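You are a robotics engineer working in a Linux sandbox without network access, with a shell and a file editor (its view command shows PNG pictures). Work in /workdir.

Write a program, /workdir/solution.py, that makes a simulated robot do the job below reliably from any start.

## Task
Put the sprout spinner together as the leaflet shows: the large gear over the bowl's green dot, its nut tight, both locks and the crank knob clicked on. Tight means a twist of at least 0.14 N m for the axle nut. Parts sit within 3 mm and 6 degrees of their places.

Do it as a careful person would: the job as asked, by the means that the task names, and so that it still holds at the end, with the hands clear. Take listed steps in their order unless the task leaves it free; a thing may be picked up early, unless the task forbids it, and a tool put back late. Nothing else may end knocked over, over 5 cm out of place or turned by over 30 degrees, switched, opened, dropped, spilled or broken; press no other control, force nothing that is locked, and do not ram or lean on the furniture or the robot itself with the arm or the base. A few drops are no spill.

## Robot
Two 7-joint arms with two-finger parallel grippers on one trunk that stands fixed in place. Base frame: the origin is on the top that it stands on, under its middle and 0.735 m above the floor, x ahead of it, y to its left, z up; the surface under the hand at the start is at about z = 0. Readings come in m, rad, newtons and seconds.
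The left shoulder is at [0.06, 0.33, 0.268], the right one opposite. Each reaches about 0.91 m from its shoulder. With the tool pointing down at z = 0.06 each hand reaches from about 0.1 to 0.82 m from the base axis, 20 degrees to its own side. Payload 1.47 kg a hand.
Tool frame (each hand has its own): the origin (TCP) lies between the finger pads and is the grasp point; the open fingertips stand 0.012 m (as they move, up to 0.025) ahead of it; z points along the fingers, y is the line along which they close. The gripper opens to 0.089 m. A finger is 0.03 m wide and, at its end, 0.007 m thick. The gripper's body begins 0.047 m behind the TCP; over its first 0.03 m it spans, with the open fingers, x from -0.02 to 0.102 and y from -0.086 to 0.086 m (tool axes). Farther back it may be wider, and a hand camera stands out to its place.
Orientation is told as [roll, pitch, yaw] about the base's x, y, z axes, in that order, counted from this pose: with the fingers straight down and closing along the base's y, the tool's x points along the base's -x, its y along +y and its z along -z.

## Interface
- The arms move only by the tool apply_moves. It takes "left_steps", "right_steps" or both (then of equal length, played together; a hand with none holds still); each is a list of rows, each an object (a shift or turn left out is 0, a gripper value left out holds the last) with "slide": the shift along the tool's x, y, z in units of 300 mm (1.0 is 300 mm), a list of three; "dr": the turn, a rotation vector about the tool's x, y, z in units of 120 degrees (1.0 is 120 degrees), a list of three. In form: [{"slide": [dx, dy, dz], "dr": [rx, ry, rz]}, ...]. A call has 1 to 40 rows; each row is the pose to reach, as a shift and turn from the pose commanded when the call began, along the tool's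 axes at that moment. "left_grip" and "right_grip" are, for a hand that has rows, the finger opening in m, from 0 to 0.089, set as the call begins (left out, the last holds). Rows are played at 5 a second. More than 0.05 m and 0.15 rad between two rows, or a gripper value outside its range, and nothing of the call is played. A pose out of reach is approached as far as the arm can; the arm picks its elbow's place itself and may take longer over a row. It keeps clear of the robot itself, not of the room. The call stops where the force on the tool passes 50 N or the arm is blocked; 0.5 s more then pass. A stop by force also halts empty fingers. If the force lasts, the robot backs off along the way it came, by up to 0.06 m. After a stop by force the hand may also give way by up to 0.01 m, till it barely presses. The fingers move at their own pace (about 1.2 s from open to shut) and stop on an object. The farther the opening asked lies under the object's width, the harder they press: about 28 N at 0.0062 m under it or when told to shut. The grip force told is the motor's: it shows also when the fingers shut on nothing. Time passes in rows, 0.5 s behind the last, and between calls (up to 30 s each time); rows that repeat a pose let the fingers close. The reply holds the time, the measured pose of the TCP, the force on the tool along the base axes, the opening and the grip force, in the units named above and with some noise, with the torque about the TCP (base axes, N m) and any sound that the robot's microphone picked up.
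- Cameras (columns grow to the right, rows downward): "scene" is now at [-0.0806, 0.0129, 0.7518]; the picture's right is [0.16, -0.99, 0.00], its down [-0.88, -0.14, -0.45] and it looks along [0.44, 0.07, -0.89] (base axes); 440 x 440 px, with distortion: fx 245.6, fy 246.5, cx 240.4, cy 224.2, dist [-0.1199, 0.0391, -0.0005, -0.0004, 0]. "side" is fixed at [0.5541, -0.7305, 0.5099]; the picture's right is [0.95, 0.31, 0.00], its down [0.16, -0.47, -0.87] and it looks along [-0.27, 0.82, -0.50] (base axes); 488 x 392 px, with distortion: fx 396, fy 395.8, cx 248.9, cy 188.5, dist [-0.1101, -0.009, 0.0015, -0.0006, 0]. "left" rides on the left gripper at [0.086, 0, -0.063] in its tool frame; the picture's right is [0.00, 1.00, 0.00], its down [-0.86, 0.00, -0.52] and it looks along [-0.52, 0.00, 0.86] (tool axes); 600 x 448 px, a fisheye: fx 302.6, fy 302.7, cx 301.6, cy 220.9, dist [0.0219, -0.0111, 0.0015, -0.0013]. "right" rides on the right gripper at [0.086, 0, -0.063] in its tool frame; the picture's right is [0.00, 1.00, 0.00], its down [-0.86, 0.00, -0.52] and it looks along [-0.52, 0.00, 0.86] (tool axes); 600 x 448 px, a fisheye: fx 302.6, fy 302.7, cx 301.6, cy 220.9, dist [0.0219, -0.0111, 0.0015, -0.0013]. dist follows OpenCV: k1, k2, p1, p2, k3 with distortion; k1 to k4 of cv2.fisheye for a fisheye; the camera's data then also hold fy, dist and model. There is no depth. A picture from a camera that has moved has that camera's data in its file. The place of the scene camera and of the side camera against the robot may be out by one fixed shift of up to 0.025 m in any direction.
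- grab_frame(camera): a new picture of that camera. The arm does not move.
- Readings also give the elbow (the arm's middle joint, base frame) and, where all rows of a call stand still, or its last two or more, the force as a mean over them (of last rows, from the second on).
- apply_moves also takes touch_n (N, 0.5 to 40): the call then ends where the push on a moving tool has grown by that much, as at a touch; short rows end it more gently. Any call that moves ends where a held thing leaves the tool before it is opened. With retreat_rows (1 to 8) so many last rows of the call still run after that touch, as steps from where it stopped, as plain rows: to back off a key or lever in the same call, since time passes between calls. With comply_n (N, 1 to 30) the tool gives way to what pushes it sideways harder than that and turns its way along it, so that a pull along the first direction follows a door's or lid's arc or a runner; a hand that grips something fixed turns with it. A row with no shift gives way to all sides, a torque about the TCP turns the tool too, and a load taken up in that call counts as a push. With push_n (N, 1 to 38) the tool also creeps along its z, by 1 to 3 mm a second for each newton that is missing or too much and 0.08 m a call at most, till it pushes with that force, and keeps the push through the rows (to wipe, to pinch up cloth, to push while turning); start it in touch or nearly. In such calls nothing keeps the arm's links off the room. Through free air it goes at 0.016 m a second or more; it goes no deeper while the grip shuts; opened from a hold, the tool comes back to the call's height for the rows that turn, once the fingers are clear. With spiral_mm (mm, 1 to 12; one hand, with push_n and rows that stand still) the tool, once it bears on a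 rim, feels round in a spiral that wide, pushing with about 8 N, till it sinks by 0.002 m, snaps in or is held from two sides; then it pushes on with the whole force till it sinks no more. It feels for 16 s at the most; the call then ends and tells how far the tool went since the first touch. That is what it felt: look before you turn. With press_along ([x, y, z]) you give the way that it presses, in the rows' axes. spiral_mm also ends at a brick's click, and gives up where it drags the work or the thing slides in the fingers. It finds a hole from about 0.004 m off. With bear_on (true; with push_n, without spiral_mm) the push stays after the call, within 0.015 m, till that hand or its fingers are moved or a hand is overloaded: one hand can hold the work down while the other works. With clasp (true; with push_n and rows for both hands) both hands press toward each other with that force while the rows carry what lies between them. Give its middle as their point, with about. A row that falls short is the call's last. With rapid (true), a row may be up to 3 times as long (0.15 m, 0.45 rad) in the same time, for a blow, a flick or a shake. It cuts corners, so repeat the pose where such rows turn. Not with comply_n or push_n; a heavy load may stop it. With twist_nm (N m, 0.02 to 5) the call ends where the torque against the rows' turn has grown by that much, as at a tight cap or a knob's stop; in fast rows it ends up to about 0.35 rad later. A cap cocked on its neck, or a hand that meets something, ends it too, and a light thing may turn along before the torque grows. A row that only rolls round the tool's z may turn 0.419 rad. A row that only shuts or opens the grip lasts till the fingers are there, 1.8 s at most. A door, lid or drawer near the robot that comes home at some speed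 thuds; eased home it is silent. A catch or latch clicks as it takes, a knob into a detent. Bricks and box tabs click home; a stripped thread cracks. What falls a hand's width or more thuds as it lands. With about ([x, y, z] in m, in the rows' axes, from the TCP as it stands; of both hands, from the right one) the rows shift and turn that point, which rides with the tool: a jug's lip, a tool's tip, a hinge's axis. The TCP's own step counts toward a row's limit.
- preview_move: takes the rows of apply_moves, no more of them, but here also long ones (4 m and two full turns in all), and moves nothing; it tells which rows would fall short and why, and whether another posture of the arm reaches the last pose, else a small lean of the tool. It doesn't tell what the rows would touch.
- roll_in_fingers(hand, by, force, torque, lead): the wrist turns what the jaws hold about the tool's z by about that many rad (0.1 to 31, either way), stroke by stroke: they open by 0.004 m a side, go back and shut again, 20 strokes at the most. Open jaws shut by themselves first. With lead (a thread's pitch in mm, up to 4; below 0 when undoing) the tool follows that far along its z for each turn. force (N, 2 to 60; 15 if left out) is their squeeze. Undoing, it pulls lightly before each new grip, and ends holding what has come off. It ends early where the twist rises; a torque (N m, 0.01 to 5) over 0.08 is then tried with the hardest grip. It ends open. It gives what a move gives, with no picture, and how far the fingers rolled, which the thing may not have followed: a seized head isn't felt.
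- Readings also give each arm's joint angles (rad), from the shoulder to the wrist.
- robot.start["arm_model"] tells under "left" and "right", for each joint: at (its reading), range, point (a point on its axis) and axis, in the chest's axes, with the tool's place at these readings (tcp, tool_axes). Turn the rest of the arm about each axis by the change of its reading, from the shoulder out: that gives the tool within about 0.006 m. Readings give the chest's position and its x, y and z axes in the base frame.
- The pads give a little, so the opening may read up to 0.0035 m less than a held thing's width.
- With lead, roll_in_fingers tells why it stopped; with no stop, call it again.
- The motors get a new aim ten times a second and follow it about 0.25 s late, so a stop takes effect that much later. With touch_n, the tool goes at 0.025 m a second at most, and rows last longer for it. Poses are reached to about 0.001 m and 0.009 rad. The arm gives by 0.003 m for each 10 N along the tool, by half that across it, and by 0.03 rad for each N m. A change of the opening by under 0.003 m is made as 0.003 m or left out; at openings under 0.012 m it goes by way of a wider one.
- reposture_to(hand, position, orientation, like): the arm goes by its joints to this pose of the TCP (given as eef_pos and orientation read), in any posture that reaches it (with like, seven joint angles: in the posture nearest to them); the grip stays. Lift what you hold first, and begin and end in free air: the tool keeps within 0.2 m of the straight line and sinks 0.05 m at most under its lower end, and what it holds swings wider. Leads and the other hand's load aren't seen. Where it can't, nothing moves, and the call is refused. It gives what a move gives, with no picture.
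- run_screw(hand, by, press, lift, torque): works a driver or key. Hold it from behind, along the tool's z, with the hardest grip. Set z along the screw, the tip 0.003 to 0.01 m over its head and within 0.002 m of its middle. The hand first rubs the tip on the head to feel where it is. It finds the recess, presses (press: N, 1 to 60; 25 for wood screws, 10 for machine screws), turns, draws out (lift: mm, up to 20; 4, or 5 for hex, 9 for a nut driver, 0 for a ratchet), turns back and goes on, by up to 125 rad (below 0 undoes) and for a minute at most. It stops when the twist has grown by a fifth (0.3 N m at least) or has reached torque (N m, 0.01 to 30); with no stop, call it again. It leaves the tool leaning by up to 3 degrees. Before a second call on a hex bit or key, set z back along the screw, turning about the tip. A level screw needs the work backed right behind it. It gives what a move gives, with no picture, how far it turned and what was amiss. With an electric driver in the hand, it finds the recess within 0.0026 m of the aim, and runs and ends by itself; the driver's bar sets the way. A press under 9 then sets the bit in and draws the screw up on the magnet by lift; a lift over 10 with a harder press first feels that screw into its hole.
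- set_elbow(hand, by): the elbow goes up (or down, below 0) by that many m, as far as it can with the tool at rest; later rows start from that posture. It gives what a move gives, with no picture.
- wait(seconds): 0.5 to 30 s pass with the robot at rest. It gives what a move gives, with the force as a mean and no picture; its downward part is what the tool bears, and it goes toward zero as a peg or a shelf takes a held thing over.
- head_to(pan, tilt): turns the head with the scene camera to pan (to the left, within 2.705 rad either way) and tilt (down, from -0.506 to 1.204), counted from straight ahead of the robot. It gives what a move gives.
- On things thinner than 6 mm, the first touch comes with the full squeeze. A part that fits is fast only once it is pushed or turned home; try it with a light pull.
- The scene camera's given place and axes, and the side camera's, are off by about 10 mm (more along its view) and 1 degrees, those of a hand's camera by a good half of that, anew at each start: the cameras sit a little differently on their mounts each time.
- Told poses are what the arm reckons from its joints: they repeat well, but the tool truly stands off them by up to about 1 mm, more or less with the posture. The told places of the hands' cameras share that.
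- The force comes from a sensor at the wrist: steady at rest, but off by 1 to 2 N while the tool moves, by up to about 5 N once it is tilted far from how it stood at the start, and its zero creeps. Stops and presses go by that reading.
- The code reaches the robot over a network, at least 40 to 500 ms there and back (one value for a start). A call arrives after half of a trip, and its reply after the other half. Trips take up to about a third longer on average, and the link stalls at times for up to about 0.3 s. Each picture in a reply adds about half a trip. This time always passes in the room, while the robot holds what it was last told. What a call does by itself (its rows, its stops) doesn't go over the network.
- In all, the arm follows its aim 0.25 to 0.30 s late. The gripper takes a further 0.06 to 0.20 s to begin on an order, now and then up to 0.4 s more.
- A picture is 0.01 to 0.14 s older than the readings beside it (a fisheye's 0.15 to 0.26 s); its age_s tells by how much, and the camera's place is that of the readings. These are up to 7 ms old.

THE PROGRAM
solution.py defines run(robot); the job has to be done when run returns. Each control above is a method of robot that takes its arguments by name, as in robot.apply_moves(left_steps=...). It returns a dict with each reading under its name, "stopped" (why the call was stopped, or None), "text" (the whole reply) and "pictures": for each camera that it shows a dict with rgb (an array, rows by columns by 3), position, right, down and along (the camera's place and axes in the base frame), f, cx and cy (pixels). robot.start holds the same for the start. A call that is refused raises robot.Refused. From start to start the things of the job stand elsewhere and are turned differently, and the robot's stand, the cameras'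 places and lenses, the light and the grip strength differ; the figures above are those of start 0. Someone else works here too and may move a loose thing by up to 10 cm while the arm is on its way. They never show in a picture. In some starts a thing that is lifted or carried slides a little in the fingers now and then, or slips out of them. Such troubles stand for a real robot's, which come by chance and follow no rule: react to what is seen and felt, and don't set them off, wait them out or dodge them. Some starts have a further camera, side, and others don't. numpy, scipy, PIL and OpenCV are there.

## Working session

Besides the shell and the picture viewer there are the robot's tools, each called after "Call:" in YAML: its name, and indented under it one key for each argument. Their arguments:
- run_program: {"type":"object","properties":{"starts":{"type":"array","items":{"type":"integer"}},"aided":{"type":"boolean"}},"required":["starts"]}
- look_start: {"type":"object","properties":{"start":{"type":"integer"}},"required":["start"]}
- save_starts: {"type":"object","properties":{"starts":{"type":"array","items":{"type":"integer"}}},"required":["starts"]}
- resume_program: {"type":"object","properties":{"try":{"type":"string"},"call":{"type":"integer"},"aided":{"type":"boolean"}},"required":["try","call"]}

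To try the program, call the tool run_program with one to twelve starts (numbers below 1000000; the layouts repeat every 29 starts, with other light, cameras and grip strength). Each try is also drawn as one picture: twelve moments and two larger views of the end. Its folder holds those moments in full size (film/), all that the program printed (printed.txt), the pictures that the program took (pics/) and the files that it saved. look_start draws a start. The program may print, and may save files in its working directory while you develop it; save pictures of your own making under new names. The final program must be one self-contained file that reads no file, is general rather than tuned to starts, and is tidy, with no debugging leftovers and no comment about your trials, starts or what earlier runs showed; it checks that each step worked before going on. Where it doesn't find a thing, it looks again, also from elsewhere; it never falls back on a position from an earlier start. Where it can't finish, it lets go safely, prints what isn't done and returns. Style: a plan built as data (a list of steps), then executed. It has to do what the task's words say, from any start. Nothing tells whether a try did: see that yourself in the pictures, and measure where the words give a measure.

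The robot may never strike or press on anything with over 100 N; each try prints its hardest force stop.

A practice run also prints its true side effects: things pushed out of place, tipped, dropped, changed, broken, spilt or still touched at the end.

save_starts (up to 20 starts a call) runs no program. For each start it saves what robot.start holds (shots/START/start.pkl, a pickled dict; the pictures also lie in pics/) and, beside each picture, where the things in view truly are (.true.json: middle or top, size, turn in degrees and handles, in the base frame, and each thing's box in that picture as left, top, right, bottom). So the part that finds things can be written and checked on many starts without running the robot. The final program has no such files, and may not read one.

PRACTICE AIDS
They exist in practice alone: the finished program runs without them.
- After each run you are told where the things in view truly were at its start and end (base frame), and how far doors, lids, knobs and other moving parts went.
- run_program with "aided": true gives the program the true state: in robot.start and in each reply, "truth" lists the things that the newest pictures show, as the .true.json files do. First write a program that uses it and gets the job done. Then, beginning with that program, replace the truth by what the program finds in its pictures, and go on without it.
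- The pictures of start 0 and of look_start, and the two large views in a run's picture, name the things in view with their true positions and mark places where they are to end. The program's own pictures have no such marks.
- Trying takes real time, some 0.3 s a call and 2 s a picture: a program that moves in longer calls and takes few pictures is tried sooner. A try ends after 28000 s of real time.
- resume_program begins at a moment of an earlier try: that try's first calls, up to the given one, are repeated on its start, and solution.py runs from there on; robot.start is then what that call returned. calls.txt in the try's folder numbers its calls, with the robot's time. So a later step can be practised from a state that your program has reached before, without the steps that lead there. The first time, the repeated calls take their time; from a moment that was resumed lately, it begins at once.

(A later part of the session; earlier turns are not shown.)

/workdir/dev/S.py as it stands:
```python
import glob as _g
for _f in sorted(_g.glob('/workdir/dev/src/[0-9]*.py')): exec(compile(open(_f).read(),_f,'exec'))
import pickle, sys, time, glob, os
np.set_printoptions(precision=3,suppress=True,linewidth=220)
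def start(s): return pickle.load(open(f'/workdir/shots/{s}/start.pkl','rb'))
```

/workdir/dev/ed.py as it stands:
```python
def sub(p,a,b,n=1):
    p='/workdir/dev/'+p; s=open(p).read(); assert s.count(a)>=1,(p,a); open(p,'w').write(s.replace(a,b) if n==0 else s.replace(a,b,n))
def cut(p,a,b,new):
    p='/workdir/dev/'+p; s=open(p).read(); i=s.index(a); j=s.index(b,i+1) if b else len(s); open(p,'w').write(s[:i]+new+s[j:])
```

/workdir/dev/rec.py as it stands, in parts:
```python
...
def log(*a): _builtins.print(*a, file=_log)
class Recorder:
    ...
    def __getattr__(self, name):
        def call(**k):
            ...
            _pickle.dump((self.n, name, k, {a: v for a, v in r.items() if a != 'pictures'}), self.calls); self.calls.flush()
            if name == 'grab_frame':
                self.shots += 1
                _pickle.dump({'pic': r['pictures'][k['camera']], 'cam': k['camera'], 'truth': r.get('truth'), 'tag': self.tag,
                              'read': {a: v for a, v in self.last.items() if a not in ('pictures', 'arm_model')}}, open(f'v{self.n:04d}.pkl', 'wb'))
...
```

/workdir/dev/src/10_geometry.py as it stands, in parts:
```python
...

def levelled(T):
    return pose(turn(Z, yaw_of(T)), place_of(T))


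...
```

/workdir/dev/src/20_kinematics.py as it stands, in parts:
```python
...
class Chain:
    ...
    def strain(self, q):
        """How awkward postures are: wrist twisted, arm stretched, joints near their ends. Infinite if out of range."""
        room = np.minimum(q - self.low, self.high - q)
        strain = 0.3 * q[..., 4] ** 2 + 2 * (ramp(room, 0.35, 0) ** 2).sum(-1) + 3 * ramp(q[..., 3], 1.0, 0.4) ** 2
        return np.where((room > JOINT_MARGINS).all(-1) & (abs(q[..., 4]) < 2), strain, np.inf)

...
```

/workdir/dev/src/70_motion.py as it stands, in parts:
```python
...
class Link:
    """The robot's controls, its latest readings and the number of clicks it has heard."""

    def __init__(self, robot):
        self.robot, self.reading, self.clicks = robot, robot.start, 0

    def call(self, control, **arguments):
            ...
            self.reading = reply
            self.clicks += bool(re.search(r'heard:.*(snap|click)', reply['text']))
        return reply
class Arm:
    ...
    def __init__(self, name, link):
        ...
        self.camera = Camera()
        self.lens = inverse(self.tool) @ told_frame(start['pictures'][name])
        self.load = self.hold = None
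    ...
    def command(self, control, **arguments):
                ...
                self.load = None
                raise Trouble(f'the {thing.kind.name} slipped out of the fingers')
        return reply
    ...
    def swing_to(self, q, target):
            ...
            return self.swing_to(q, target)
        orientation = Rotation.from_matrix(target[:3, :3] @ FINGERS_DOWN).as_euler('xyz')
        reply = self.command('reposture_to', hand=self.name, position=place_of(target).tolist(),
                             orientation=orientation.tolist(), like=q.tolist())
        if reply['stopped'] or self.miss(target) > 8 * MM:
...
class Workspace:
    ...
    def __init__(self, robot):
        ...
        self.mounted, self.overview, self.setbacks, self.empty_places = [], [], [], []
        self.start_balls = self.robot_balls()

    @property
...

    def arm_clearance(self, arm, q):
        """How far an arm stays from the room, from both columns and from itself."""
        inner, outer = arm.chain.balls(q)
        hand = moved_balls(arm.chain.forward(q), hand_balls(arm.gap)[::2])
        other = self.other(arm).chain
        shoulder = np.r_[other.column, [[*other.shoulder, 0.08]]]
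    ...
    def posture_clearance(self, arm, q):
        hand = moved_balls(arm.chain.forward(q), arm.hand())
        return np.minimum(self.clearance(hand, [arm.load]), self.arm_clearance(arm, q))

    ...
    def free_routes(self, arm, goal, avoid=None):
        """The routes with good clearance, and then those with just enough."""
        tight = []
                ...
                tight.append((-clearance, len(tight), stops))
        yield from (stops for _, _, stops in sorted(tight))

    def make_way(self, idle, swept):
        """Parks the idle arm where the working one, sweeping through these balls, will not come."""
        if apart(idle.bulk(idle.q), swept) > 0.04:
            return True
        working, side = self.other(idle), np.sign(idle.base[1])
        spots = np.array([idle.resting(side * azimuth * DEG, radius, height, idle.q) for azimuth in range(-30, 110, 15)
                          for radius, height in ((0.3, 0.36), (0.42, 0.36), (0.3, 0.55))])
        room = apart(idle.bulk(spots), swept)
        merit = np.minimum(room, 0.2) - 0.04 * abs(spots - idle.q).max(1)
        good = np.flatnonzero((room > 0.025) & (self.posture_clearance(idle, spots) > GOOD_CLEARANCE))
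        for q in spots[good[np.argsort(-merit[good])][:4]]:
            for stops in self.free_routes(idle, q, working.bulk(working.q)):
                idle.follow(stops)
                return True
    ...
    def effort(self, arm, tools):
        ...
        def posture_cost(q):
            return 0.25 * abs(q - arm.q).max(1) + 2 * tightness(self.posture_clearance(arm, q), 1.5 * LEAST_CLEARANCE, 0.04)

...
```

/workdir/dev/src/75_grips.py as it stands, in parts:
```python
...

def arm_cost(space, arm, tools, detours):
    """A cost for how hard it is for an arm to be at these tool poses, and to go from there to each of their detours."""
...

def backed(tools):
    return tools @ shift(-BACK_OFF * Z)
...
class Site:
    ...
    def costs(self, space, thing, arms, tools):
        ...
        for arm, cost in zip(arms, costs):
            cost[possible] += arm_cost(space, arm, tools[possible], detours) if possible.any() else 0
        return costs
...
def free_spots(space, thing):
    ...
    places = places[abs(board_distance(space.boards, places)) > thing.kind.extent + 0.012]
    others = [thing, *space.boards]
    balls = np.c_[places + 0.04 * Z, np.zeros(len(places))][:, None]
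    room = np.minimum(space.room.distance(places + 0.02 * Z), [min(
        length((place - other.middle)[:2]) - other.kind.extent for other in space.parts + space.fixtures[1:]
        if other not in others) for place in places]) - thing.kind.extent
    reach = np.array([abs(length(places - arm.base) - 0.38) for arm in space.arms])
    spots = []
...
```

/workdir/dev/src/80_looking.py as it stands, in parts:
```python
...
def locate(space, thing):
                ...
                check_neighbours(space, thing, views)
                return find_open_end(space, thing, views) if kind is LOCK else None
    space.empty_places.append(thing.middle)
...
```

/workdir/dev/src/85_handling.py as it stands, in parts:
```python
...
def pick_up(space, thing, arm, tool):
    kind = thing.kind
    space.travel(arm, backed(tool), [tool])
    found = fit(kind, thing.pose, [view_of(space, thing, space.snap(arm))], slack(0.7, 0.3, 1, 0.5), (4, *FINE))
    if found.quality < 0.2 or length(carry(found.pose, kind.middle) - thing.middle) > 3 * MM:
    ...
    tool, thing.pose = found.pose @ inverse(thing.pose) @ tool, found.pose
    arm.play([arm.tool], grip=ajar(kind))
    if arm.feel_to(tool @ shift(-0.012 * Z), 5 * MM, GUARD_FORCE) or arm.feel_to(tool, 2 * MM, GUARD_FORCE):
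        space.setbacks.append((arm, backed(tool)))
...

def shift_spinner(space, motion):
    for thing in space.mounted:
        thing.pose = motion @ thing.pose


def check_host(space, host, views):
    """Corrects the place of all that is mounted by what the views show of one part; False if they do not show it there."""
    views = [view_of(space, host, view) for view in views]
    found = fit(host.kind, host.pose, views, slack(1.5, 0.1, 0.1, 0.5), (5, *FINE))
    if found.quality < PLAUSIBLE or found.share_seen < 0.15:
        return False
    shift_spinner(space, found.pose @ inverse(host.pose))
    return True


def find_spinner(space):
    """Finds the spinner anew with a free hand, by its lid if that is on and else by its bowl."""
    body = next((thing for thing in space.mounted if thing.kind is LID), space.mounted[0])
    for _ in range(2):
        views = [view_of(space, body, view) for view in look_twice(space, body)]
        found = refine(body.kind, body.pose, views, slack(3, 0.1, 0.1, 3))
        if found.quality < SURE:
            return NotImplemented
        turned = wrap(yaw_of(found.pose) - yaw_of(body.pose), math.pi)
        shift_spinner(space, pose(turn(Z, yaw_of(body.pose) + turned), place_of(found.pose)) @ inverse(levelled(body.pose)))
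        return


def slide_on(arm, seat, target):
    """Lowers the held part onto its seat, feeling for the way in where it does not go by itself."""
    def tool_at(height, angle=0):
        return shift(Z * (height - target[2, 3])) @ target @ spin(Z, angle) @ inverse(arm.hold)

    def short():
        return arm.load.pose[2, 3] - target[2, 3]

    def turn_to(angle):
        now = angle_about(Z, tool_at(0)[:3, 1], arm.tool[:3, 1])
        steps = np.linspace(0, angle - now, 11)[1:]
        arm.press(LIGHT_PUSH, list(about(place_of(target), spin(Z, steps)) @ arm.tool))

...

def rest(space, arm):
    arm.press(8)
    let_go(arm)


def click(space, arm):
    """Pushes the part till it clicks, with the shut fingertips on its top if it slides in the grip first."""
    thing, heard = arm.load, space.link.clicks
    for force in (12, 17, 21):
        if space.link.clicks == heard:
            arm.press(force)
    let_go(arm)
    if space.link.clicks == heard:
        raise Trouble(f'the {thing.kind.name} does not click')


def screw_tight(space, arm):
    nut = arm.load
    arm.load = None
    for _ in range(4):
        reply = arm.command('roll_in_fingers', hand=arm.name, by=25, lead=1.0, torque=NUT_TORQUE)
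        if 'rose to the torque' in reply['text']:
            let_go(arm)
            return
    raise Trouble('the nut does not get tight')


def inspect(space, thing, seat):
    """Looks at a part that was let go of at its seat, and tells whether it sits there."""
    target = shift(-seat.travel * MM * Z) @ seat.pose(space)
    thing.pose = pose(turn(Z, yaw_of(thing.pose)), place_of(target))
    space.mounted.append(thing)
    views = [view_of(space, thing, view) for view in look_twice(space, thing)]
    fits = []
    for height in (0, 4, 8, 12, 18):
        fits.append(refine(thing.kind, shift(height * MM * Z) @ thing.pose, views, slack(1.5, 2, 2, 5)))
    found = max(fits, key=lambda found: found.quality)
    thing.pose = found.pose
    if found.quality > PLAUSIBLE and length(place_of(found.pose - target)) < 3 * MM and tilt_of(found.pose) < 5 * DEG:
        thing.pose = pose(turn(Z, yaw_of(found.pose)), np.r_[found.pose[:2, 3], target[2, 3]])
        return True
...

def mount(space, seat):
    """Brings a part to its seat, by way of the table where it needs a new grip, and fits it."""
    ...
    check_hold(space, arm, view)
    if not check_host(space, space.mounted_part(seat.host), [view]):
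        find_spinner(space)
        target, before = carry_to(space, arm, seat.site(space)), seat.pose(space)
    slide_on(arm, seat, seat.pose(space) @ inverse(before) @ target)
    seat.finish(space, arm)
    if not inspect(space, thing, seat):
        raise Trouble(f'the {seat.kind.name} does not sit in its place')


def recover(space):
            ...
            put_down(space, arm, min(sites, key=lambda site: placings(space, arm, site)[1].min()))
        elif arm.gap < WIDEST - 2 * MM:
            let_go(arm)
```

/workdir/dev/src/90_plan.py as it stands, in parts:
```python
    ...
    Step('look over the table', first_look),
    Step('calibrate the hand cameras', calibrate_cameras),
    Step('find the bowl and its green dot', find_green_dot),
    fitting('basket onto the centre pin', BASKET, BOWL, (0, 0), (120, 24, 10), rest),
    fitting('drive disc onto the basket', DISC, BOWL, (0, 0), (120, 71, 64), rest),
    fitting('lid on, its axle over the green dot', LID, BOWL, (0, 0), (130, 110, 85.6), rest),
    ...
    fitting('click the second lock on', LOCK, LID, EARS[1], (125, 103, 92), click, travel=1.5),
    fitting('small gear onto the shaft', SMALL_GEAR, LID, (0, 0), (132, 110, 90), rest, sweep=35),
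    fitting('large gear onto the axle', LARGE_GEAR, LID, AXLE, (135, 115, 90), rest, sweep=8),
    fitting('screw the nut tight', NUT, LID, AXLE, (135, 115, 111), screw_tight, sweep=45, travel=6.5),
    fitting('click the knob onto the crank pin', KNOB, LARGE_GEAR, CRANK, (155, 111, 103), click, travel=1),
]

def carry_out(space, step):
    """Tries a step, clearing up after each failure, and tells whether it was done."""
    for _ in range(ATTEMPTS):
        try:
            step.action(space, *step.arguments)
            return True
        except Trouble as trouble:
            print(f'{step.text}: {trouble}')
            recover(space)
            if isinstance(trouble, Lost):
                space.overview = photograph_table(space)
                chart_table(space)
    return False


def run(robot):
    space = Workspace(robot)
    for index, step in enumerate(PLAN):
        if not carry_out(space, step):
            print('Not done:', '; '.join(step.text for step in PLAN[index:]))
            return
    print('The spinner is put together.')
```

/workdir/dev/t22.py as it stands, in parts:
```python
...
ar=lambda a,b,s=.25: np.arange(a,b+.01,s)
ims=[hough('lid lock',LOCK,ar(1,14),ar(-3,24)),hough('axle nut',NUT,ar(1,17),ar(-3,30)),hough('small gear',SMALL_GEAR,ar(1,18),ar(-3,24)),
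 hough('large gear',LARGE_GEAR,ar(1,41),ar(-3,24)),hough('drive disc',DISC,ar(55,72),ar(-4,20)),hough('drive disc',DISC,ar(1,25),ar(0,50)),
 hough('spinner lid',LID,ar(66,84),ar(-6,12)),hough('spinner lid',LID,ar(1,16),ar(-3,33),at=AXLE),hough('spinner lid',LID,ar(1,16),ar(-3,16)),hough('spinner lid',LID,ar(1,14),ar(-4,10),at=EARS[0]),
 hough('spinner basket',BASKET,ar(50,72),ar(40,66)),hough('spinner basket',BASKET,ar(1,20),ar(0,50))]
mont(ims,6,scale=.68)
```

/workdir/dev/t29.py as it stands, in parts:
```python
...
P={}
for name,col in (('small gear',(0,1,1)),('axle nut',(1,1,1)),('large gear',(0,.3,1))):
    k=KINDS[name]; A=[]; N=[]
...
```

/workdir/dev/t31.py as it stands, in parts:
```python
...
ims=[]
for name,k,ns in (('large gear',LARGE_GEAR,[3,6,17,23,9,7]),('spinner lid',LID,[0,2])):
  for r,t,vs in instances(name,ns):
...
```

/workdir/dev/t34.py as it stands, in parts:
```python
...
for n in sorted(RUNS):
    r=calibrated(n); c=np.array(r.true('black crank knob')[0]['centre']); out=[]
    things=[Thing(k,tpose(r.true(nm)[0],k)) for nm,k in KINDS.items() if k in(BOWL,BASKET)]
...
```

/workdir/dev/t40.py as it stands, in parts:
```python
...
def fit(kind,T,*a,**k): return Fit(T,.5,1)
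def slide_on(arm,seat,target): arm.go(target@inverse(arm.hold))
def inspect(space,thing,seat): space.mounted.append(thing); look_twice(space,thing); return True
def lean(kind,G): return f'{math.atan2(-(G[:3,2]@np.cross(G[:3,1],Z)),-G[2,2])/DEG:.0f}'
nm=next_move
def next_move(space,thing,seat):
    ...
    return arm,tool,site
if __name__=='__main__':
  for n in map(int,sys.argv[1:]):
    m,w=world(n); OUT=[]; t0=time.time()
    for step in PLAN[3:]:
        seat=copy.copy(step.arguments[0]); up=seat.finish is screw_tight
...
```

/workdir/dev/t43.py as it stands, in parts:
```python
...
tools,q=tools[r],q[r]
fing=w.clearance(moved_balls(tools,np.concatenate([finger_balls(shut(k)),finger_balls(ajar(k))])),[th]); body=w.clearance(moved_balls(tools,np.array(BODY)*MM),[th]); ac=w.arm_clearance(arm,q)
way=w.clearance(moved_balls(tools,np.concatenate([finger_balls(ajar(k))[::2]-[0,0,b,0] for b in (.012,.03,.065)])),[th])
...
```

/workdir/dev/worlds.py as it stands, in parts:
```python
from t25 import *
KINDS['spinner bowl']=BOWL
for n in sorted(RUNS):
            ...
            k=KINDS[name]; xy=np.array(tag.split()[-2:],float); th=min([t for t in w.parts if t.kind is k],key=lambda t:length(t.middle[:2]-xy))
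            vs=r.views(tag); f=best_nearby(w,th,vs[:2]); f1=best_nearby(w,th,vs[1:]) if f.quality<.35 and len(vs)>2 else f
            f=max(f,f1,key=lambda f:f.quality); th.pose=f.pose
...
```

```bash
cd /workdir/dev; python - <<'E'
from ed import *
cut('src/75_grips.py','def arm_cost','def backed','''def arm_cost(space, arm, gap, tools, detours):
    """A cost for how hard it is for an arm to be at these tool poses, and to go from there to each of their detours."""
    def cramp(q):
        return 2 * tightness(space.arm_clearance(arm, q, gap), LEAST_CLEARANCE, 0.04)

    q = arm.chain.postures(tools)
    cost = screened(q, arm.chain.strain, cramp)
    for detour in detours:
        possible = np.isfinite(cost)
        if possible.any():
            there = arm.chain.postures(detour(tools[possible]))
            jump = np.where(abs(there - q[possible]).max(1) < 1.2, 0, np.inf)
            cost[possible] += jump + 0.3 * screened(there, arm.chain.strain, cramp)
    return cost + space.misgivings(arm, backed(tools))


''')
sub('src/75_grips.py','arm_cost(space, arm, tools[possible], detours)','arm_cost(space, arm, ajar(thing.kind), tools[possible], detours)')
sub('src/70_motion.py','def arm_clearance(self, arm, q):','def arm_clearance(self, arm, q, gap):')
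sub('src/70_motion.py','hand_balls(arm.gap)[::2])\n        other','hand_balls(gap)[::2])\n        other')
sub('src/70_motion.py','self.arm_clearance(arm, q))','self.arm_clearance(arm, q, arm.gap))')
sub('src/85_handling.py','''    space.travel(arm, backed(tool), [tool])
''','''    arm.set_fingers(ajar(kind))
    space.travel(arm, backed(tool), [tool])
''')
sub('src/85_handling.py','''    arm.play([arm.tool], grip=ajar(kind))
''','')
sub('src/75_grips.py','''    others = [thing, *space.boards]
    balls = np.c_[places + 0.04 * Z, np.zeros(len(places))][:, None]
    room = np.minimum(space.room.distance(places + 0.02 * Z), [min(
        length((place - other.middle)[:2]) - other.kind.extent for other in space.parts + space.fixtures[1:]
        if other not in others) for place in places]) - thing.kind.extent
''','''    room = np.min([space.room.distance(places + 0.02 * Z)] + [
        length((places - other.middle)[:, :2]) - other.kind.extent
        for other in space.parts + space.fixtures[1:] if other is not thing], 0) - thing.kind.extent
''')
E
sed -i 's/w.arm_clearance(arm,q)/w.arm_clearance(arm,q,ajar(k))/' t43.py; python t43.py | head -5; timeout 200 python -u t40.py 6 2>&1 | tail -1
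```

```text
a135 u-9 d5.0 [-0.5  -0.26 -0.82] roll 0.0 fing 3.3 way 5.0 body 55 arm 13 [-0.05 -0.4   0.    3.11 -0.35  0.99  2.89]
a135 u-9 d3.0 [-0.5  -0.26 -0.82] roll 0.0 fing 3.2 way 6.2 body 57 arm 14 [-0.05 -0.4   0.    3.11 -0.35  1.    2.89]
a-135 u9 d3.0 [-0.5  -0.26 -0.82] roll 0.0 fing 3.2 way 6.0 body 12 arm 14 [-0.05 -0.4   0.    3.11 -0.35  1.   -0.25]
a-135 u9 d5.0 [-0.5  -0.26 -0.82] roll 0.0 fing 3.3 way 4.4 body 11 arm 13 [-0.05 -0.4   0.    3.11 -0.35  0.99 -0.25]
a150 u-11 d6.0 [-0.74 -0.24 -0.63] roll 0.25 fing -0.5 way -0.6 body 27 arm 23 [-0.06  0.04  0.    2.85 -0.31  1.13  2.71]
Trouble: no arm gets to where it is needed
```

```bash
cd /workdir/dev; cat > t44.py <<'E'
import sys; args=sys.argv[1:]; sys.argv=sys.argv[:1]; __name__='x'
exec(open('/workdir/dev/t40.py').read())
n,upto=int(args[0]),int(args[1])
m,w=world(n); OUT=[]
for step in PLAN[3:upto]:
    seat=step.arguments[0]; th=next_part(w,seat.kind,place_of(seat.pose(w))); th.pose=shift(-seat.travel*MM*Z)@seat.pose(w); w.mounted.append(th)
seat=PLAN[upto].arguments[0]; s2=Seat(seat.kind,seat.host,seat.at,seat.heights,rest,seat.sweep,seat.travel); object.__setattr__(s2,'site',seat.site)
tr=Workspace.travel
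def travel(s,arm,target,then=()):
    try: tr(s,arm,target,then)
    except Trouble as e:
        goal=arm.chain.posture(target); print('travel failed',e,arm.q.round(2),goal.round(2) if goal is not None else None,'ends',s.posture_clearance(arm,np.array([arm.q,goal])))
        print('  routes',np.array([s.route_clearance(arm,st) for st in arm.routes(goal)]).round(3)); raise
Workspace.travel=travel
try: mount(w,s2)
except Trouble: traceback.print_exc(limit=-4)
print(OUT)
E
python t44.py 6 11 2>&1 | tail -30
```

```text
['knob:r a135 u-9 d3 t34 RELAY90 [4s]', 'knob:r a60 u9 d4 t30']
```

```bash
cd /workdir/dev; python - <<'E'
from ed import *
sub('t40.py',"if __name__=='__main__':","""tr=Workspace.travel
def travel(s,arm,target,then=()):
    try: tr(s,arm,target,then)
    except Trouble as e:
        goal=arm.chain.posture(target)
        if goal is not None and os.environ.get('V'):
            print('travel failed',e,OUT[-1:],'load',arm.load and arm.load.kind.name,arm.q.round(2),goal.round(2),'ends',s.posture_clearance(arm,np.array([arm.q,goal])))
            print('  routes',np.array([s.route_clearance(arm,st)*1000 for st in arm.routes(goal)]).round().astype(int))
        raise
Workspace.travel=travel
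if __name__=='__main__':""")
E
sed -i '/^tr=Workspace.travel/,/^Workspace.travel=travel/d' t44.py
(V=1 timeout 200 python -u t40.py 11 16 12 > /tmp/a.txt 2>&1 &); V=1 timeout 200 python -u t40.py 6 2>&1 | tail -30 | cut -c1-250; sleep 45; cat /tmp/a.txt | cut -c1-250
```

```text
                                                  ~~^^^^^^^^^^^^^^^^
  File "/workdir/dev/src/85_handling.py", line 108, in put_down
    target = carry_to(space, arm, site)
  File "/workdir/dev/src/85_handling.py", line 95, in carry_to
    space.reach_best([(arm, above, costs)], then=lambda tool: [shift(-site.lift * Z) @ tool, backed(tool)])
    ~~~~~~~~~~~~~~~~^^^^^^^^^^^^^^^^^^^^^^^^^^^^^^^^^^^^^^^^^^^^^^^^^^^^^^^^^^^^^^^^^^^^^^^^^^^^^^^^^^^^^^^
  File "/workdir/dev/src/70_motion.py", line 309, in reach_best
    raise Trouble('no arm gets to where it is needed')
Trouble: no arm gets to where it is needed

During handling of the above exception, another exception occurred:

Traceback (most recent call last):
  File "/workdir/dev/t40.py", line 61, in <module>
    OUT.append(f'!!{e}'); recover(w)
                          ~~~~~~~^^^
  File "/workdir/dev/src/85_handling.py", line 253, in recover
    put_down(space, arm, min(sites, key=lambda site: placings(space, arm, site)[1].min()))
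    ~~~~~~~~^^^^^^^^^^^^^^^^^^^^^^^^^^^^^^^^^^^^^^^^^^^^^^^^^^^^^^^^^^^^^^^^^^^^^^^^^^^^^^
  File "/workdir/dev/t40.py", line 30, in put_down
    def put_down(space,arm,site): arm.load.put=1; pd(space,arm,site)
                                                  ~~^^^^^^^^^^^^^^^^
  File "/workdir/dev/src/85_handling.py", line 108, in put_down
    target = carry_to(space, arm, site)
  File "/workdir/dev/src/85_handling.py", line 95, in carry_to
    space.reach_best([(arm, above, costs)], then=lambda tool: [shift(-site.lift * Z) @ tool, backed(tool)])
    ~~~~~~~~~~~~~~~~^^^^^^^^^^^^^^^^^^^^^^^^^^^^^^^^^^^^^^^^^^^^^^^^^^^^^^^^^^^^^^^^^^^^^^^^^^^^^^^^^^^^^^^
  File "/workdir/dev/src/70_motion.py", line 309, in reach_best
    raise Trouble('no arm gets to where it is needed')
Trouble: no arm gets to where it is needed
11 sim 410 cpu 33 baske:l a15 u-4 d3 t15 | drive:l a8 u-0 d12 t1 | lid:r a0 u-0 d11 t0 [3s] | lock:l a-30 u11 d2 t34 | lock:r a-30 u10 d4 t30 | small:l a15 u5 d4 t9 | large:r a38 u-13 d1 t29 | nut:r a-15 u-8 d10 t15 RELAY0 [5s] | nut:l a0 u-0 d12 t0 
travel failed the right arm has no free way ['knob:r a-30 u-11 d6 t60'] load None [-0.14  0.12  0.    2.31 -0.05  0.99 -0.11] [ 0.95  0.59  0.    2.82  1.58 -1.02  0.3 ] ends [0.035 0.036]
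  routes [-56 -44 -36 -43 -43 -43 -35 -35 -28 -28 -19 -19 -43 -43 -31 -31 -53 -53 -43 -43 -19 -19 -19 -19]
travel failed the left arm has no free way ['knob:l a-45 u-9 d3 t45'] load None [ 1.43 -0.78  0.    2.98 -1.05  0.74 -1.42] [ 0.82  0.24  0.    1.88  0.24  1.52 -2.74] ends [0.014 0.04 ]
  routes [ -1  -1  -1  -1  -7 -17  -4  -4  -4  -4  -8 -17   2   2   2   2  -1  -8  -8  -8  -8  -8 -12 -21 -19 -19 -19 -19 -26 -35   4   4   4   4   1  -6]
16 sim 553 cpu 29 baske:l a-30 u11 d5 t30 | drive:l a-15 u-0 d11 t15 | lid:r a0 u0 d11 t0 | lock:r a-75 u8 d1 t15 | lock:r a-30 u10 d4 t30 | small:r a-15 u-5 d5 t15 | large:r a-30 u13 d2 t23 | nut:r a-135 u-11 d3 t45 RELAY115 [3s] | nut:r a-105 u-0 d
travel failed the left arm has no free way ['large:l a-15 u12 d1 t15'] load large gear [ 0.49  0.12  0.    2.41 -0.45  0.63 -1.32] [ 0.1  -0.79  0.    2.86  0.01  1.33  0.02] ends [0.009 0.026]
  routes [  3   4  10   4  -4 -17 -17 -13 -17 -13  -4 -17 -12   4 -12   4  -4 -17 -13   3 -13   3  -4 -17 -43 -17 -43 -17  -8 -17   7   4   7   4  -4 -17]
12 sim 395 cpu 16 baske:l a15 u-4 d3 t15 | drive:l a-7 u0 d12 t7 | lid:l a-0 u-0 d11 t0 | lock:l a0 u0 d6 t0 | lock:l a-90 u11 d6 t0 RELAY90 | lock:l a-45 u-8 d1 t45 | small:l a-30 u7 d2 t29 | large:l a-15 u12 d1 t15 | nut:l a-0 u0 d12 t0 | knob:l a-
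```

```bash
cd /workdir/dev; python - <<'E'
from ed import *
# --- motion
sub('src/10_geometry.py','def levelled(T):','''def euler_angles(R):
    """Roll, pitch and yaw, also where the pitch is a right angle."""
    yaw = math.atan2(R[1, 0], R[0, 0])
    R = turn(Z, -yaw) @ R
    return [math.atan2(-R[1, 2], R[1, 1]), math.atan2(-R[2, 0], R[0, 0]), yaw]


def levelled(T):''')
sub('src/70_motion.py','''        orientation = Rotation.from_matrix(target[:3, :3] @ FINGERS_DOWN).as_euler('xyz')
''','')
sub('src/70_motion.py','orientation=orientation.tolist(),','orientation=euler_angles(target[:3, :3] @ FINGERS_DOWN),')
sub('src/70_motion.py','tightness(self.posture_clearance(arm, q), 1.5 * LEAST_CLEARANCE, 0.04)','tightness(self.posture_clearance(arm, q), LEAST_CLEARANCE, 0.04)')
sub('src/70_motion.py','''        yield from (stops for _, _, stops in sorted(tight))
''','''        yield from (stops for _, _, stops in sorted(tight))
        detours = [[arm.q, *vias, goal] for vias in itertools.product(*(self.ways_out(arm, q, avoid) for q in (arm.q, goal)))]
        for stops in sorted(detours, key=lambda stops: abs(np.diff(stops, axis=0)).max(1).sum())[:80]:
            if self.route_clearance(arm, stops, avoid) > LEAST_CLEARANCE:
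                yield stops

    def ways_out(self, arm, end, avoid):
        """Some roomy postures, picked at random, to which there is a free way from a given one."""
        spread = np.linspace(0.15, 1.2, 300)[:, None] * [1, 1, 0, 1, 1, 1, 0.5]
        q = end + spread * self.dice.normal(size=spread.shape)
        q = q[np.isfinite(arm.chain.strain(q))]
        q = q[self.posture_clearance(arm, q) > 0.045]
        free = (via for via in q[::1 + len(q) // 40] if self.route_clearance(arm, [end, via], avoid) > LEAST_CLEARANCE)
        return list(free)
''')
sub('src/70_motion.py','''"""The routes with good clearance, and then those with just enough."""''','''"""The plain routes with good clearance, then those with just enough, and then roundabout ones."""''')
sub('src/70_motion.py','''        self.start_balls = self.robot_balls()
''','''        self.start_balls, self.dice = self.robot_balls(), np.random.default_rng(0)
''')
sub('src/70_motion.py','''                raise Trouble(f'the {thing.kind.name} slipped out of the fingers')''','''                raise Lost(f'the {thing.kind.name} slipped out of the fingers')''')
sub('src/70_motion.py','''        free = (via for via in q[::1 + len(q) // 40] if self.route_clearance(arm, [end, via], avoid) > LEAST_CLEARANCE)
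        return list(free)
''','''        return [via for via in q[::1 + len(q) // 40] if self.route_clearance(arm, [end, via], avoid) > LEAST_CLEARANCE]
''')
E
(V=1 timeout 300 python -u t40.py 16 12 > /tmp/a.txt 2>&1 &); V=1 timeout 300 python -u t40.py 6 18 2>&1 | tail -8 | cut -c1-450; sleep 25; cat /tmp/a.txt | cut -c1-450
```

```text
Traceback (most recent call last):
  File "/workdir/dev/t40.py", line 53, in <module>
    m,w=world(n); OUT=[]; t0=time.time()
        ~~~~~^^^
  File "/workdir/dev/t40.py", line 15, in world
    d=pickle.load(open(f'/tmp/world_{n}.pkl','rb')); m=M(G,d['st']); w=Workspace(m)
                  ~~~~^^^^^^^^^^^^^^^^^^^^^^^^^^^^
FileNotFoundError: [Errno 2] No such file or directory: '/tmp/world_18.pkl'
travel failed the right arm has no free way ['knob:r a-30 u-11 d6 t60'] load None [-0.14  0.12  0.    2.31 -0.05  0.99 -0.11] [ 0.95  0.59  0.    2.82  1.58 -1.02  0.3 ] ends [0.035 0.036]
  routes [-56 -44 -36 -43 -43 -43 -35 -35 -28 -28 -19 -19 -43 -43 -31 -31 -53 -53 -43 -43 -19 -19 -19 -19]
16 sim 548 cpu 42 baske:l a-30 u11 d5 t30 | drive:l a-15 u-0 d11 t15 | lid:r a0 u0 d11 t0 | lock:r a-75 u8 d1 t15 | lock:r a-30 u10 d4 t30 | small:r a-15 u-5 d5 t15 | large:r a-30 u13 d2 t23 | nut:r a-135 u-11 d3 t45 RELAY115 [5s] | nut:r a-105 u-0 d5 t15 RELAY90 | nut:r a60 u-1 d2 t30 RELAY0 [3s] | nut:r a-0 u-0 d12 t0 | knob:r a-120 u9 d4 t30 RELAY90 [3s] | knob:r a-30 u-11 d6 t60 | !!the right arm has no free way | knob:l a-45 u-9 d3 t45 setba
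12 sim 405 cpu 14 baske:l a15 u-4 d3 t15 | drive:l a-7 u0 d12 t7 | lid:l a-0 u-0 d11 t0 | lock:l a0 u0 d6 t0 | lock:l a-90 u11 d6 t0 RELAY90 | lock:l a-45 u-8 d1 t45 | small:l a-30 u7 d2 t29 | large:l a-15 u12 d1 t15 | nut:l a-0 u0 d12 t0 | knob:l a-75 u-3 d3 t15 setbacks 0
```

```bash
cd /workdir/dev; python - <<'E'
from ed import *
sub('src/20_kinematics.py','''        strain = 0.3 * q[..., 4] ** 2 + 2 * (ramp(room, 0.35, 0) ** 2).sum(-1) + 3 * ramp(q[..., 3], 1.0, 0.4) ** 2
''','''        strain = 0.3 * q[..., 4] ** 2 + 0.8 * ramp(q[..., 5], 0.2, -0.4)
        strain += 3 * ramp(q[..., 3], 1.0, 0.4) ** 2 + 2 * (ramp(room, 0.35, 0) ** 2).sum(-1)
''')
sub('src/20_kinematics.py','wrist twisted, arm stretched, joints near their ends. Infinite if out of range.','wrist twisted, arm stretched, joints near their ends. Infinite out of range.')

cut('src/85_handling.py','def shift_spinner','def slide_on','''def shift_spinner(space, motion):
    for thing in space.mounted:
        thing.pose = motion @ thing.pose


def check_host(space, host, view):
    """Corrects the place of the spinner by what a view shows of one of its parts; False if that is not where it was."""
    found = fit(host.kind, host.pose, [view_of(space, host, view)], slack(1.5, 0.1, 0.1, 0.5), (5, *FINE))
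    if found.quality < PLAUSIBLE or found.share_seen < 0.15:
        return False
    shift_spinner(space, shift(place_of(found.pose - host.pose) * [1, 1, 0]))
    host.pose = pose(turn(Z, yaw_of(found.pose)), place_of(host.pose))
    return True


def find_spinner(space):
    """Finds the spinner anew with a free hand, by its lid if that is on and else by its bowl."""
    body, top = ([thing for thing in space.mounted if test(thing.kind)][-1]
                 for test in (lambda kind: kind.eared, lambda kind: kind.radius > 0.05))
    for search in (False, True, True):
        if search:
            view, centre = look_at(space, top.middle, 0.36, from_above, top), top.middle
            for _, place in sightings(top.kind, [view], centre - 0.2, centre + 0.2, top.pose[2, 3] + top.kind.rings[0].z * MM)[:1]:
                shift_spinner(space, shift((place - centre) * [1, 1, 0]))
        views = [view_of(space, body, view) for view in look_twice(space, body)]
        found = refine(body.kind, scan(body.kind, [body.pose], views, 2.5 * MM), views, slack(3, 0.1, 0.1, 10))
        if found.quality > PLAUSIBLE:
            turned = wrap(yaw_of(found.pose) - yaw_of(body.pose), math.pi)
            shift_spinner(space, shift(place_of(found.pose - body.pose) * [1, 1, 0]) @ about(place_of(body.pose), spin(Z, turned)))
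            return
    raise Trouble('the spinner is not in sight')


def find_crank_pin(space):
    gear = space.mounted_part(LARGE_GEAR)
    found = refine(LARGE_GEAR, gear.pose, [view_of(space, gear, view) for view in look_twice(space, gear)],
                   slack(1, 0.5, 0.5, 5))
    if found.quality < PLAUSIBLE:
        find_spinner(space)
        raise Trouble('the large gear is not where it was')
    gear.pose = levelled(found.pose)


''')
cut('src/85_handling.py','def rest(space','def mount(','''def rest(space, arm):
    arm.press(8)
    let_go(arm)


def click(space, arm):
    """Pushes the part home: in the grip, and then with the shut fingertips on its top if it has not clicked."""
    thing = arm.load
    for force in (12, 17, 21):
        if not space.link.clicked:
            arm.press(force)
    top = carry(thing.pose, thing.kind.height * Z)
    let_go(arm)
    if space.link.clicked:
        return
    tools = pose(turn(Z, circle(24)) @ FINGERS_DOWN, top + (fingertip(0) + 0.035) * Z)
    arm = space.reach_best([(arm, tools, 0) for arm in space.arms], then=lambda tool: [shift(-0.035 * Z) @ tool])
    arm.set_fingers(0)
    start = arm.tool
    arm.settle(start)
    if arm.feel_to(shift(-0.04 * Z) @ start, 2 * MM, 3):
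        for force in (18, 25, 33):
            if not space.link.clicked:
                arm.press(force)
    arm.go(start)
    arm.set_fingers(WIDEST)
    if not space.link.clicked:
        raise Trouble(f'the {thing.kind.name} does not click')


def screw_tight(space, arm):
    """Turns the nut down till it takes the torque."""
    arm.load = None
    for _ in range(4):
        reply = arm.command('roll_in_fingers', hand=arm.name, by=25, lead=1.0, torque=NUT_TORQUE)
        if 'rose to the torque' in reply['text']:
            let_go(arm)
            return
    raise Trouble('the nut does not get tight')


def inspect(space, thing, seat):
    """Looks at a part that was let go of at its seat, and counts it as mounted if it sits there."""
    target = shift(-seat.travel * MM * Z) @ seat.pose(space)
    thing.pose = pose(turn(Z, yaw_of(thing.pose)), place_of(target))
    space.mounted.append(thing)
    views = [view_of(space, thing, view) for view in look_twice(space, thing)]
    space.mounted.remove(thing)
    found = max((refine(thing.kind, shift(height * MM * Z) @ thing.pose, views, slack(1.5, 2, 2, 5))
                 for height in (0, 4, 8, 12, 18)), key=lambda found: found.quality)
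    if found.quality < PLAUSIBLE:
        raise Lost(f'the {thing.kind.name} does not show at its seat')
    if length(place_of(found.pose - target)) > 3 * MM or tilt_of(found.pose) > 5 * DEG:
        thing.pose = found.pose
        raise Trouble(f'the {thing.kind.name} does not sit in its place')
    thing.pose = pose(turn(Z, yaw_of(found.pose)), np.r_[found.pose[:2, 3], target[2, 3]])
    space.mounted.append(thing)


''')
sub('src/85_handling.py','''    if not check_host(space, space.mounted_part(seat.host), [view]):''','''    if not check_host(space, space.mounted_part(seat.host), view):''')
sub('src/85_handling.py','''    slide_on(arm, seat, seat.pose(space) @ inverse(before) @ target)
    seat.finish(space, arm)
    if not inspect(space, thing, seat):
        raise Trouble(f'the {seat.kind.name} does not sit in its place')
''','''    space.link.clicked = False
    slide_on(arm, seat, seat.pose(space) @ inverse(before) @ target)
    seat.finish(space, arm)
    inspect(space, thing, seat)
''')
sub('src/70_motion.py','self.robot, self.reading, self.clicks = robot, robot.start, 0','self.robot, self.reading, self.clicked = robot, robot.start, False')
sub('src/70_motion.py',"self.clicks += bool(","self.clicked |= bool(")
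sub('src/70_motion.py',"its latest readings and the number of clicks it has heard","its latest readings, and whether it has heard a click")
cut('src/90_plan.py','def carry_out',None,'''def carry_out(space, step):
    """Tries a step, clearing up after each failure, and tells whether it was done."""
    lost = False
    for _ in range(ATTEMPTS):
        try:
            recover(space)
            if lost:
                space.overview, lost = photograph_table(space), False
                chart_table(space)
            step.action(space, *step.arguments)
            return True
        except Trouble as trouble:
            print(f'{step.text}: {trouble}')
            lost |= isinstance(trouble, Lost)
    return False


def run(robot):
    space = Workspace(robot)
    for index, step in enumerate(PLAN):
        if not carry_out(space, step):
            with contextlib.suppress(Trouble):
                recover(space)
            print('Not done:', '; '.join(step.text for step in PLAN[index:]))
            return
    print('The spinner is put together.')
''')
sub('src/90_plan.py',"""    fitting('click the knob""","""    Step('find the crank pin', find_crank_pin),
    fitting('click the knob""")
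sub('src/85_handling.py','''        elif arm.gap < WIDEST - 2 * MM:
            let_go(arm)''','''        elif space.room and arm.gap < WIDEST - 4 * MM:
            let_go(arm)''')
E
cat > dbg.py <<'E'
# ---- practice only: tracing
_R = None
_NAMES = {'bowl': 'spinner bowl', 'basket': 'spinner basket', 'drive disc': 'drive disc', 'lid': 'spinner lid', 'small gear': 'small gear',
          'large gear': 'large gear', 'lock': 'lid lock', 'nut': 'axle nut', 'knob': 'black crank knob'}
_truth = {}
def _vs(thing, T=None):
    T = thing.pose if T is None else T
    mid = carry(T, thing.kind.middle); s = f'{thing.kind.name} mid{np.round(mid * 1000, 1).tolist()} tilt {tilt_of(T) / DEG:.1f} yaw {yaw_of(T) / DEG:.1f}'
    c = [t for t in _truth.get('t', []) if t['name'].startswith(_NAMES.get(thing.kind.name, '?'))]
    if c:
        t = min(c, key=lambda t: length(np.array(t.get('centre', t.get('middle', [9, 9, 9]))) - mid))
        if 'centre' in t: s += f" ERR{np.round((mid - t['centre']) * 1000, 1).tolist()} ttilt {t.get('tilt', 0)} tyaw {t.get('yaw')}"
    return s
def _trace(name, after=None, owner=None):
    f = getattr(owner, name) if owner else globals()[name]
    def g(*a, **k):
        old = _R.tag; _R.tag = name if not owner else old; t0 = _time.process_time()
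        if not owner: log(f'> {name}', *[x.kind.name for x in a if hasattr(x, 'kind')], *[x.name for x in a if isinstance(x, Arm)])
        try: r = f(*a, **k)
        except Trouble as e:
            log(f'< {name} TROUBLE {e}'); raise
        finally: _R.tag = old
        if after: log(f'< {name} cpu {_time.process_time() - t0:.1f}', after(r, *a, **k))
        return r
    if owner: setattr(owner, name, g)
    else: globals()[name] = g
    return g
def _grip(r, space, thing, seat):
    arm, tool, site = r; g = inverse(thing.pose) @ tool; k = thing.kind
    c = carry(inverse(g), np.array([*k.band.at, np.mean(k.band.z)]) * MM)
    return (f"{arm.name} a{math.atan2(-(g[:3, 2] @ np.cross(g[:3, 1], Z)), -g[2, 2]) / DEG:.0f} u{c[0] * 1000:.0f} d{(fingertip(shut(k)) - c[2]) * 1000:.1f} "
            f"t{tilt_of(tool @ spin(X, math.pi)) / DEG:.0f} " + ('SEAT' if site is seat else f'RELAY{tilt_of(site.pose) / DEG:.0f} {np.round(place_of(site.pose), 3).tolist()}'))
_fits = []
_fit0 = fit
def fit(*a, **k):
    r = _fit0(*a, **k); _fits.append(r); del _fits[:-3]; return r
def _last(): return f'q {_fits[-1].quality:.2f} seen {_fits[-1].share_seen:.2f}'
_refine0 = refine
def refine(kind, T, views, leeway):
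    r = _refine0(kind, T, views, leeway)
    if _R.tag in ('inspect', 'find_spinner', 'find_crank_pin'): log(f'   refine q {r.quality:.2f} seen {r.share_seen:.2f}', _vs(Thing(kind, r.pose)))
    return r
_hold0 = check_hold
def check_hold(space, arm, view):
    h0 = arm.hold; _hold0(space, arm, view); d = untwist(inverse(h0) @ _fits[-1].pose @ inverse(arm.load.pose) @ arm.hold)
    log('< check_hold', _last(), 'change', np.round(np.r_[d[:3] * 1000, d[3:] / DEG], 1).tolist(), _vs(arm.load))
_snap0 = Workspace.snap
def _snap(space, arm):
    v = _snap0(space, arm); return v
_trace('chart_table', lambda r, space: ''.join('\n     ' + _vs(t) for t in space.parts))
_trace('calibrate', lambda r, space, arm, bowl: f'{np.round(untwist(arm.camera.mount) * 1000, 1).tolist()}')
_trace('locate', lambda r, space, thing: _vs(thing))
_trace('best_nearby', lambda r, space, thing, views: f'q {r.quality:.2f} ' + _vs(thing, r.pose))
_trace('next_move', _grip)
_trace('pick_up', lambda r, space, thing, arm, tool: _last() + ' ' + _vs(thing))
_trace('check_host', lambda r, space, host, view: f'{r} ' + _last() + ' ' + _vs(host, _fits[-1].pose))
_trace('inspect', lambda r, space, thing, seat: _vs(thing))
_trace('slide_on', lambda r, arm, seat, target: f'short {(arm.load.pose[2, 3] - target[2, 3]) * 1000:.1f} off {np.round(place_of(arm.load.pose - target)[:2] * 1000, 1).tolist()}')
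for _n in ('put_down', 'carry_to', 'let_go', 'find_spinner', 'find_open_end', 'photograph_table'): _trace(_n)
_trace('travel', owner=Workspace)
_carry_out0 = carry_out
class _P(_pickle.Pickler):
    def persistent_id(self, o):
        if isinstance(o, Kind) and o.name != 'board': return o.name
        if isinstance(o, Recorder): return 'robot'
class _U(_pickle.Unpickler):
    def persistent_load(self, i): return _R if i == 'robot' else next(k for k in (*PARTS, POLE, FLANGE) if k.name == i)
    def find_class(self, m, n): return globals()[n] if n in ('Workspace', 'Link', 'Arm', 'Chain', 'Camera', 'Thing', 'Kind', 'Solid', 'Room', 'View') else super().find_class(m, n)
def carry_out(space, step):
    i = PLAN.index(step); log(f'=== STEP {i} {step.text} call {_R.n} t={space.link.reading["time"]:.0f}'); _R.tag = step.action.__name__
    if i >= 3:
        try:
            keep = space.overview, space.link.reading, space.room.field
            space.overview, space.link.reading, space.room.field = [], {k: v for k, v in keep[1].items() if k != 'pictures'}, None
            _P(open(f'step{i}.pkl', 'wb')).dump(space)
        except Exception as e: log('checkpoint failed', e)
        space.overview, space.link.reading, space.room.field = keep
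    return _carry_out0(space, step)
def print(*a): log('PRINT', *a); _builtins.print(*a)
_run0 = run
def run(robot):
    global _R, PLAN
    import sys, types, traceback
    m = types.ModuleType(__name__); m.__dict__.update(globals()); sys.modules.setdefault(__name__, m)
    _R = Recorder(robot); _R.on_truth = lambda t: _truth.update(t=t)
    try:
        if 'RESUME' not in globals(): return _run0(_R)
        space = _U(open(RESUME[0], 'rb')).load(); space.link.reading = robot.start
        space.room.field = (ndimage.distance_transform_edt(space.room.heights[..., None] <= np.arange(0, TALLEST + 0.2, CELL)) - 0.5) * CELL
        for step in PLAN[RESUME[1]:RESUME[2]]:
            if not carry_out(space, step): return print('not done')
    except Exception:
        log(traceback.format_exc()); _builtins.print(traceback.format_exc(limit=-3))
    finally: log(f'=== END t={_R.last["time"]:.0f} wall {_time.time() - _R.t0:.0f}')
E
python - <<'E'
import sys; sys.path.insert(0,'/workdir/dev')
from ed import *
sub('rec.py',"            if name == 'grab_frame':\n","            if name == 'grab_frame':\n                if r.get('truth'): self.on_truth(r['truth'])\n")
sub('t40.py','for step in PLAN[3:]:','for step in [s for s in PLAN if s.action is mount]:')
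E
timeout 100 python -u t40.py 3 | cut -c1-400; cd /workdir; python dev/build.py dev/rec.py dev/dbg.py; ls runs | tail -3; python - <<'E'
import pickle,glob
f=sorted(glob.glob('/workdir/runs/*/v0*.pkl'))[-1]; d=pickle.load(open(f,'rb')); print(f,d['truth'][:2])
E
```

```text
3 sim 411 cpu 23 baske:r a8 u-1 d5 t7 | drive:l a-7 u0 d12 t3 | lid:r a0 u-0 d11 t0 | lock:r a-15 u-8 d-0 t15 | lock:r a-15 u7 d2 t15 | small:r a-15 u-5 d4 t15 | large:r a37 u-13 d1 t27 | nut:r a-30 u-0 d7 t30 RELAY0 [4s] | nut:l a0 u-0 d12 t0 | knob:r a-45 u-9 d3 t45 setbacks 0
2200 lines
020_start5
020_start7
020_start9
/workdir/runs/020_start9/v0140.pkl [{'name': 'spinner bowl', 'centre': [0.293, -0.228, 0.052], 'size': [0.206, 0.158, 0.103], 'yaw': -94.0, 'tilt': 0, 'foot_top_z': [0.0, 0.103]}, {'name': 'spinner basket', 'centre': [0.297, 0.004, 0.04], 'size': [0.134, 0.134, 0.06], 'yaw': -55.0, 'tilt': 0, 'foot_top_z': [0.01, 0.07]}]
```

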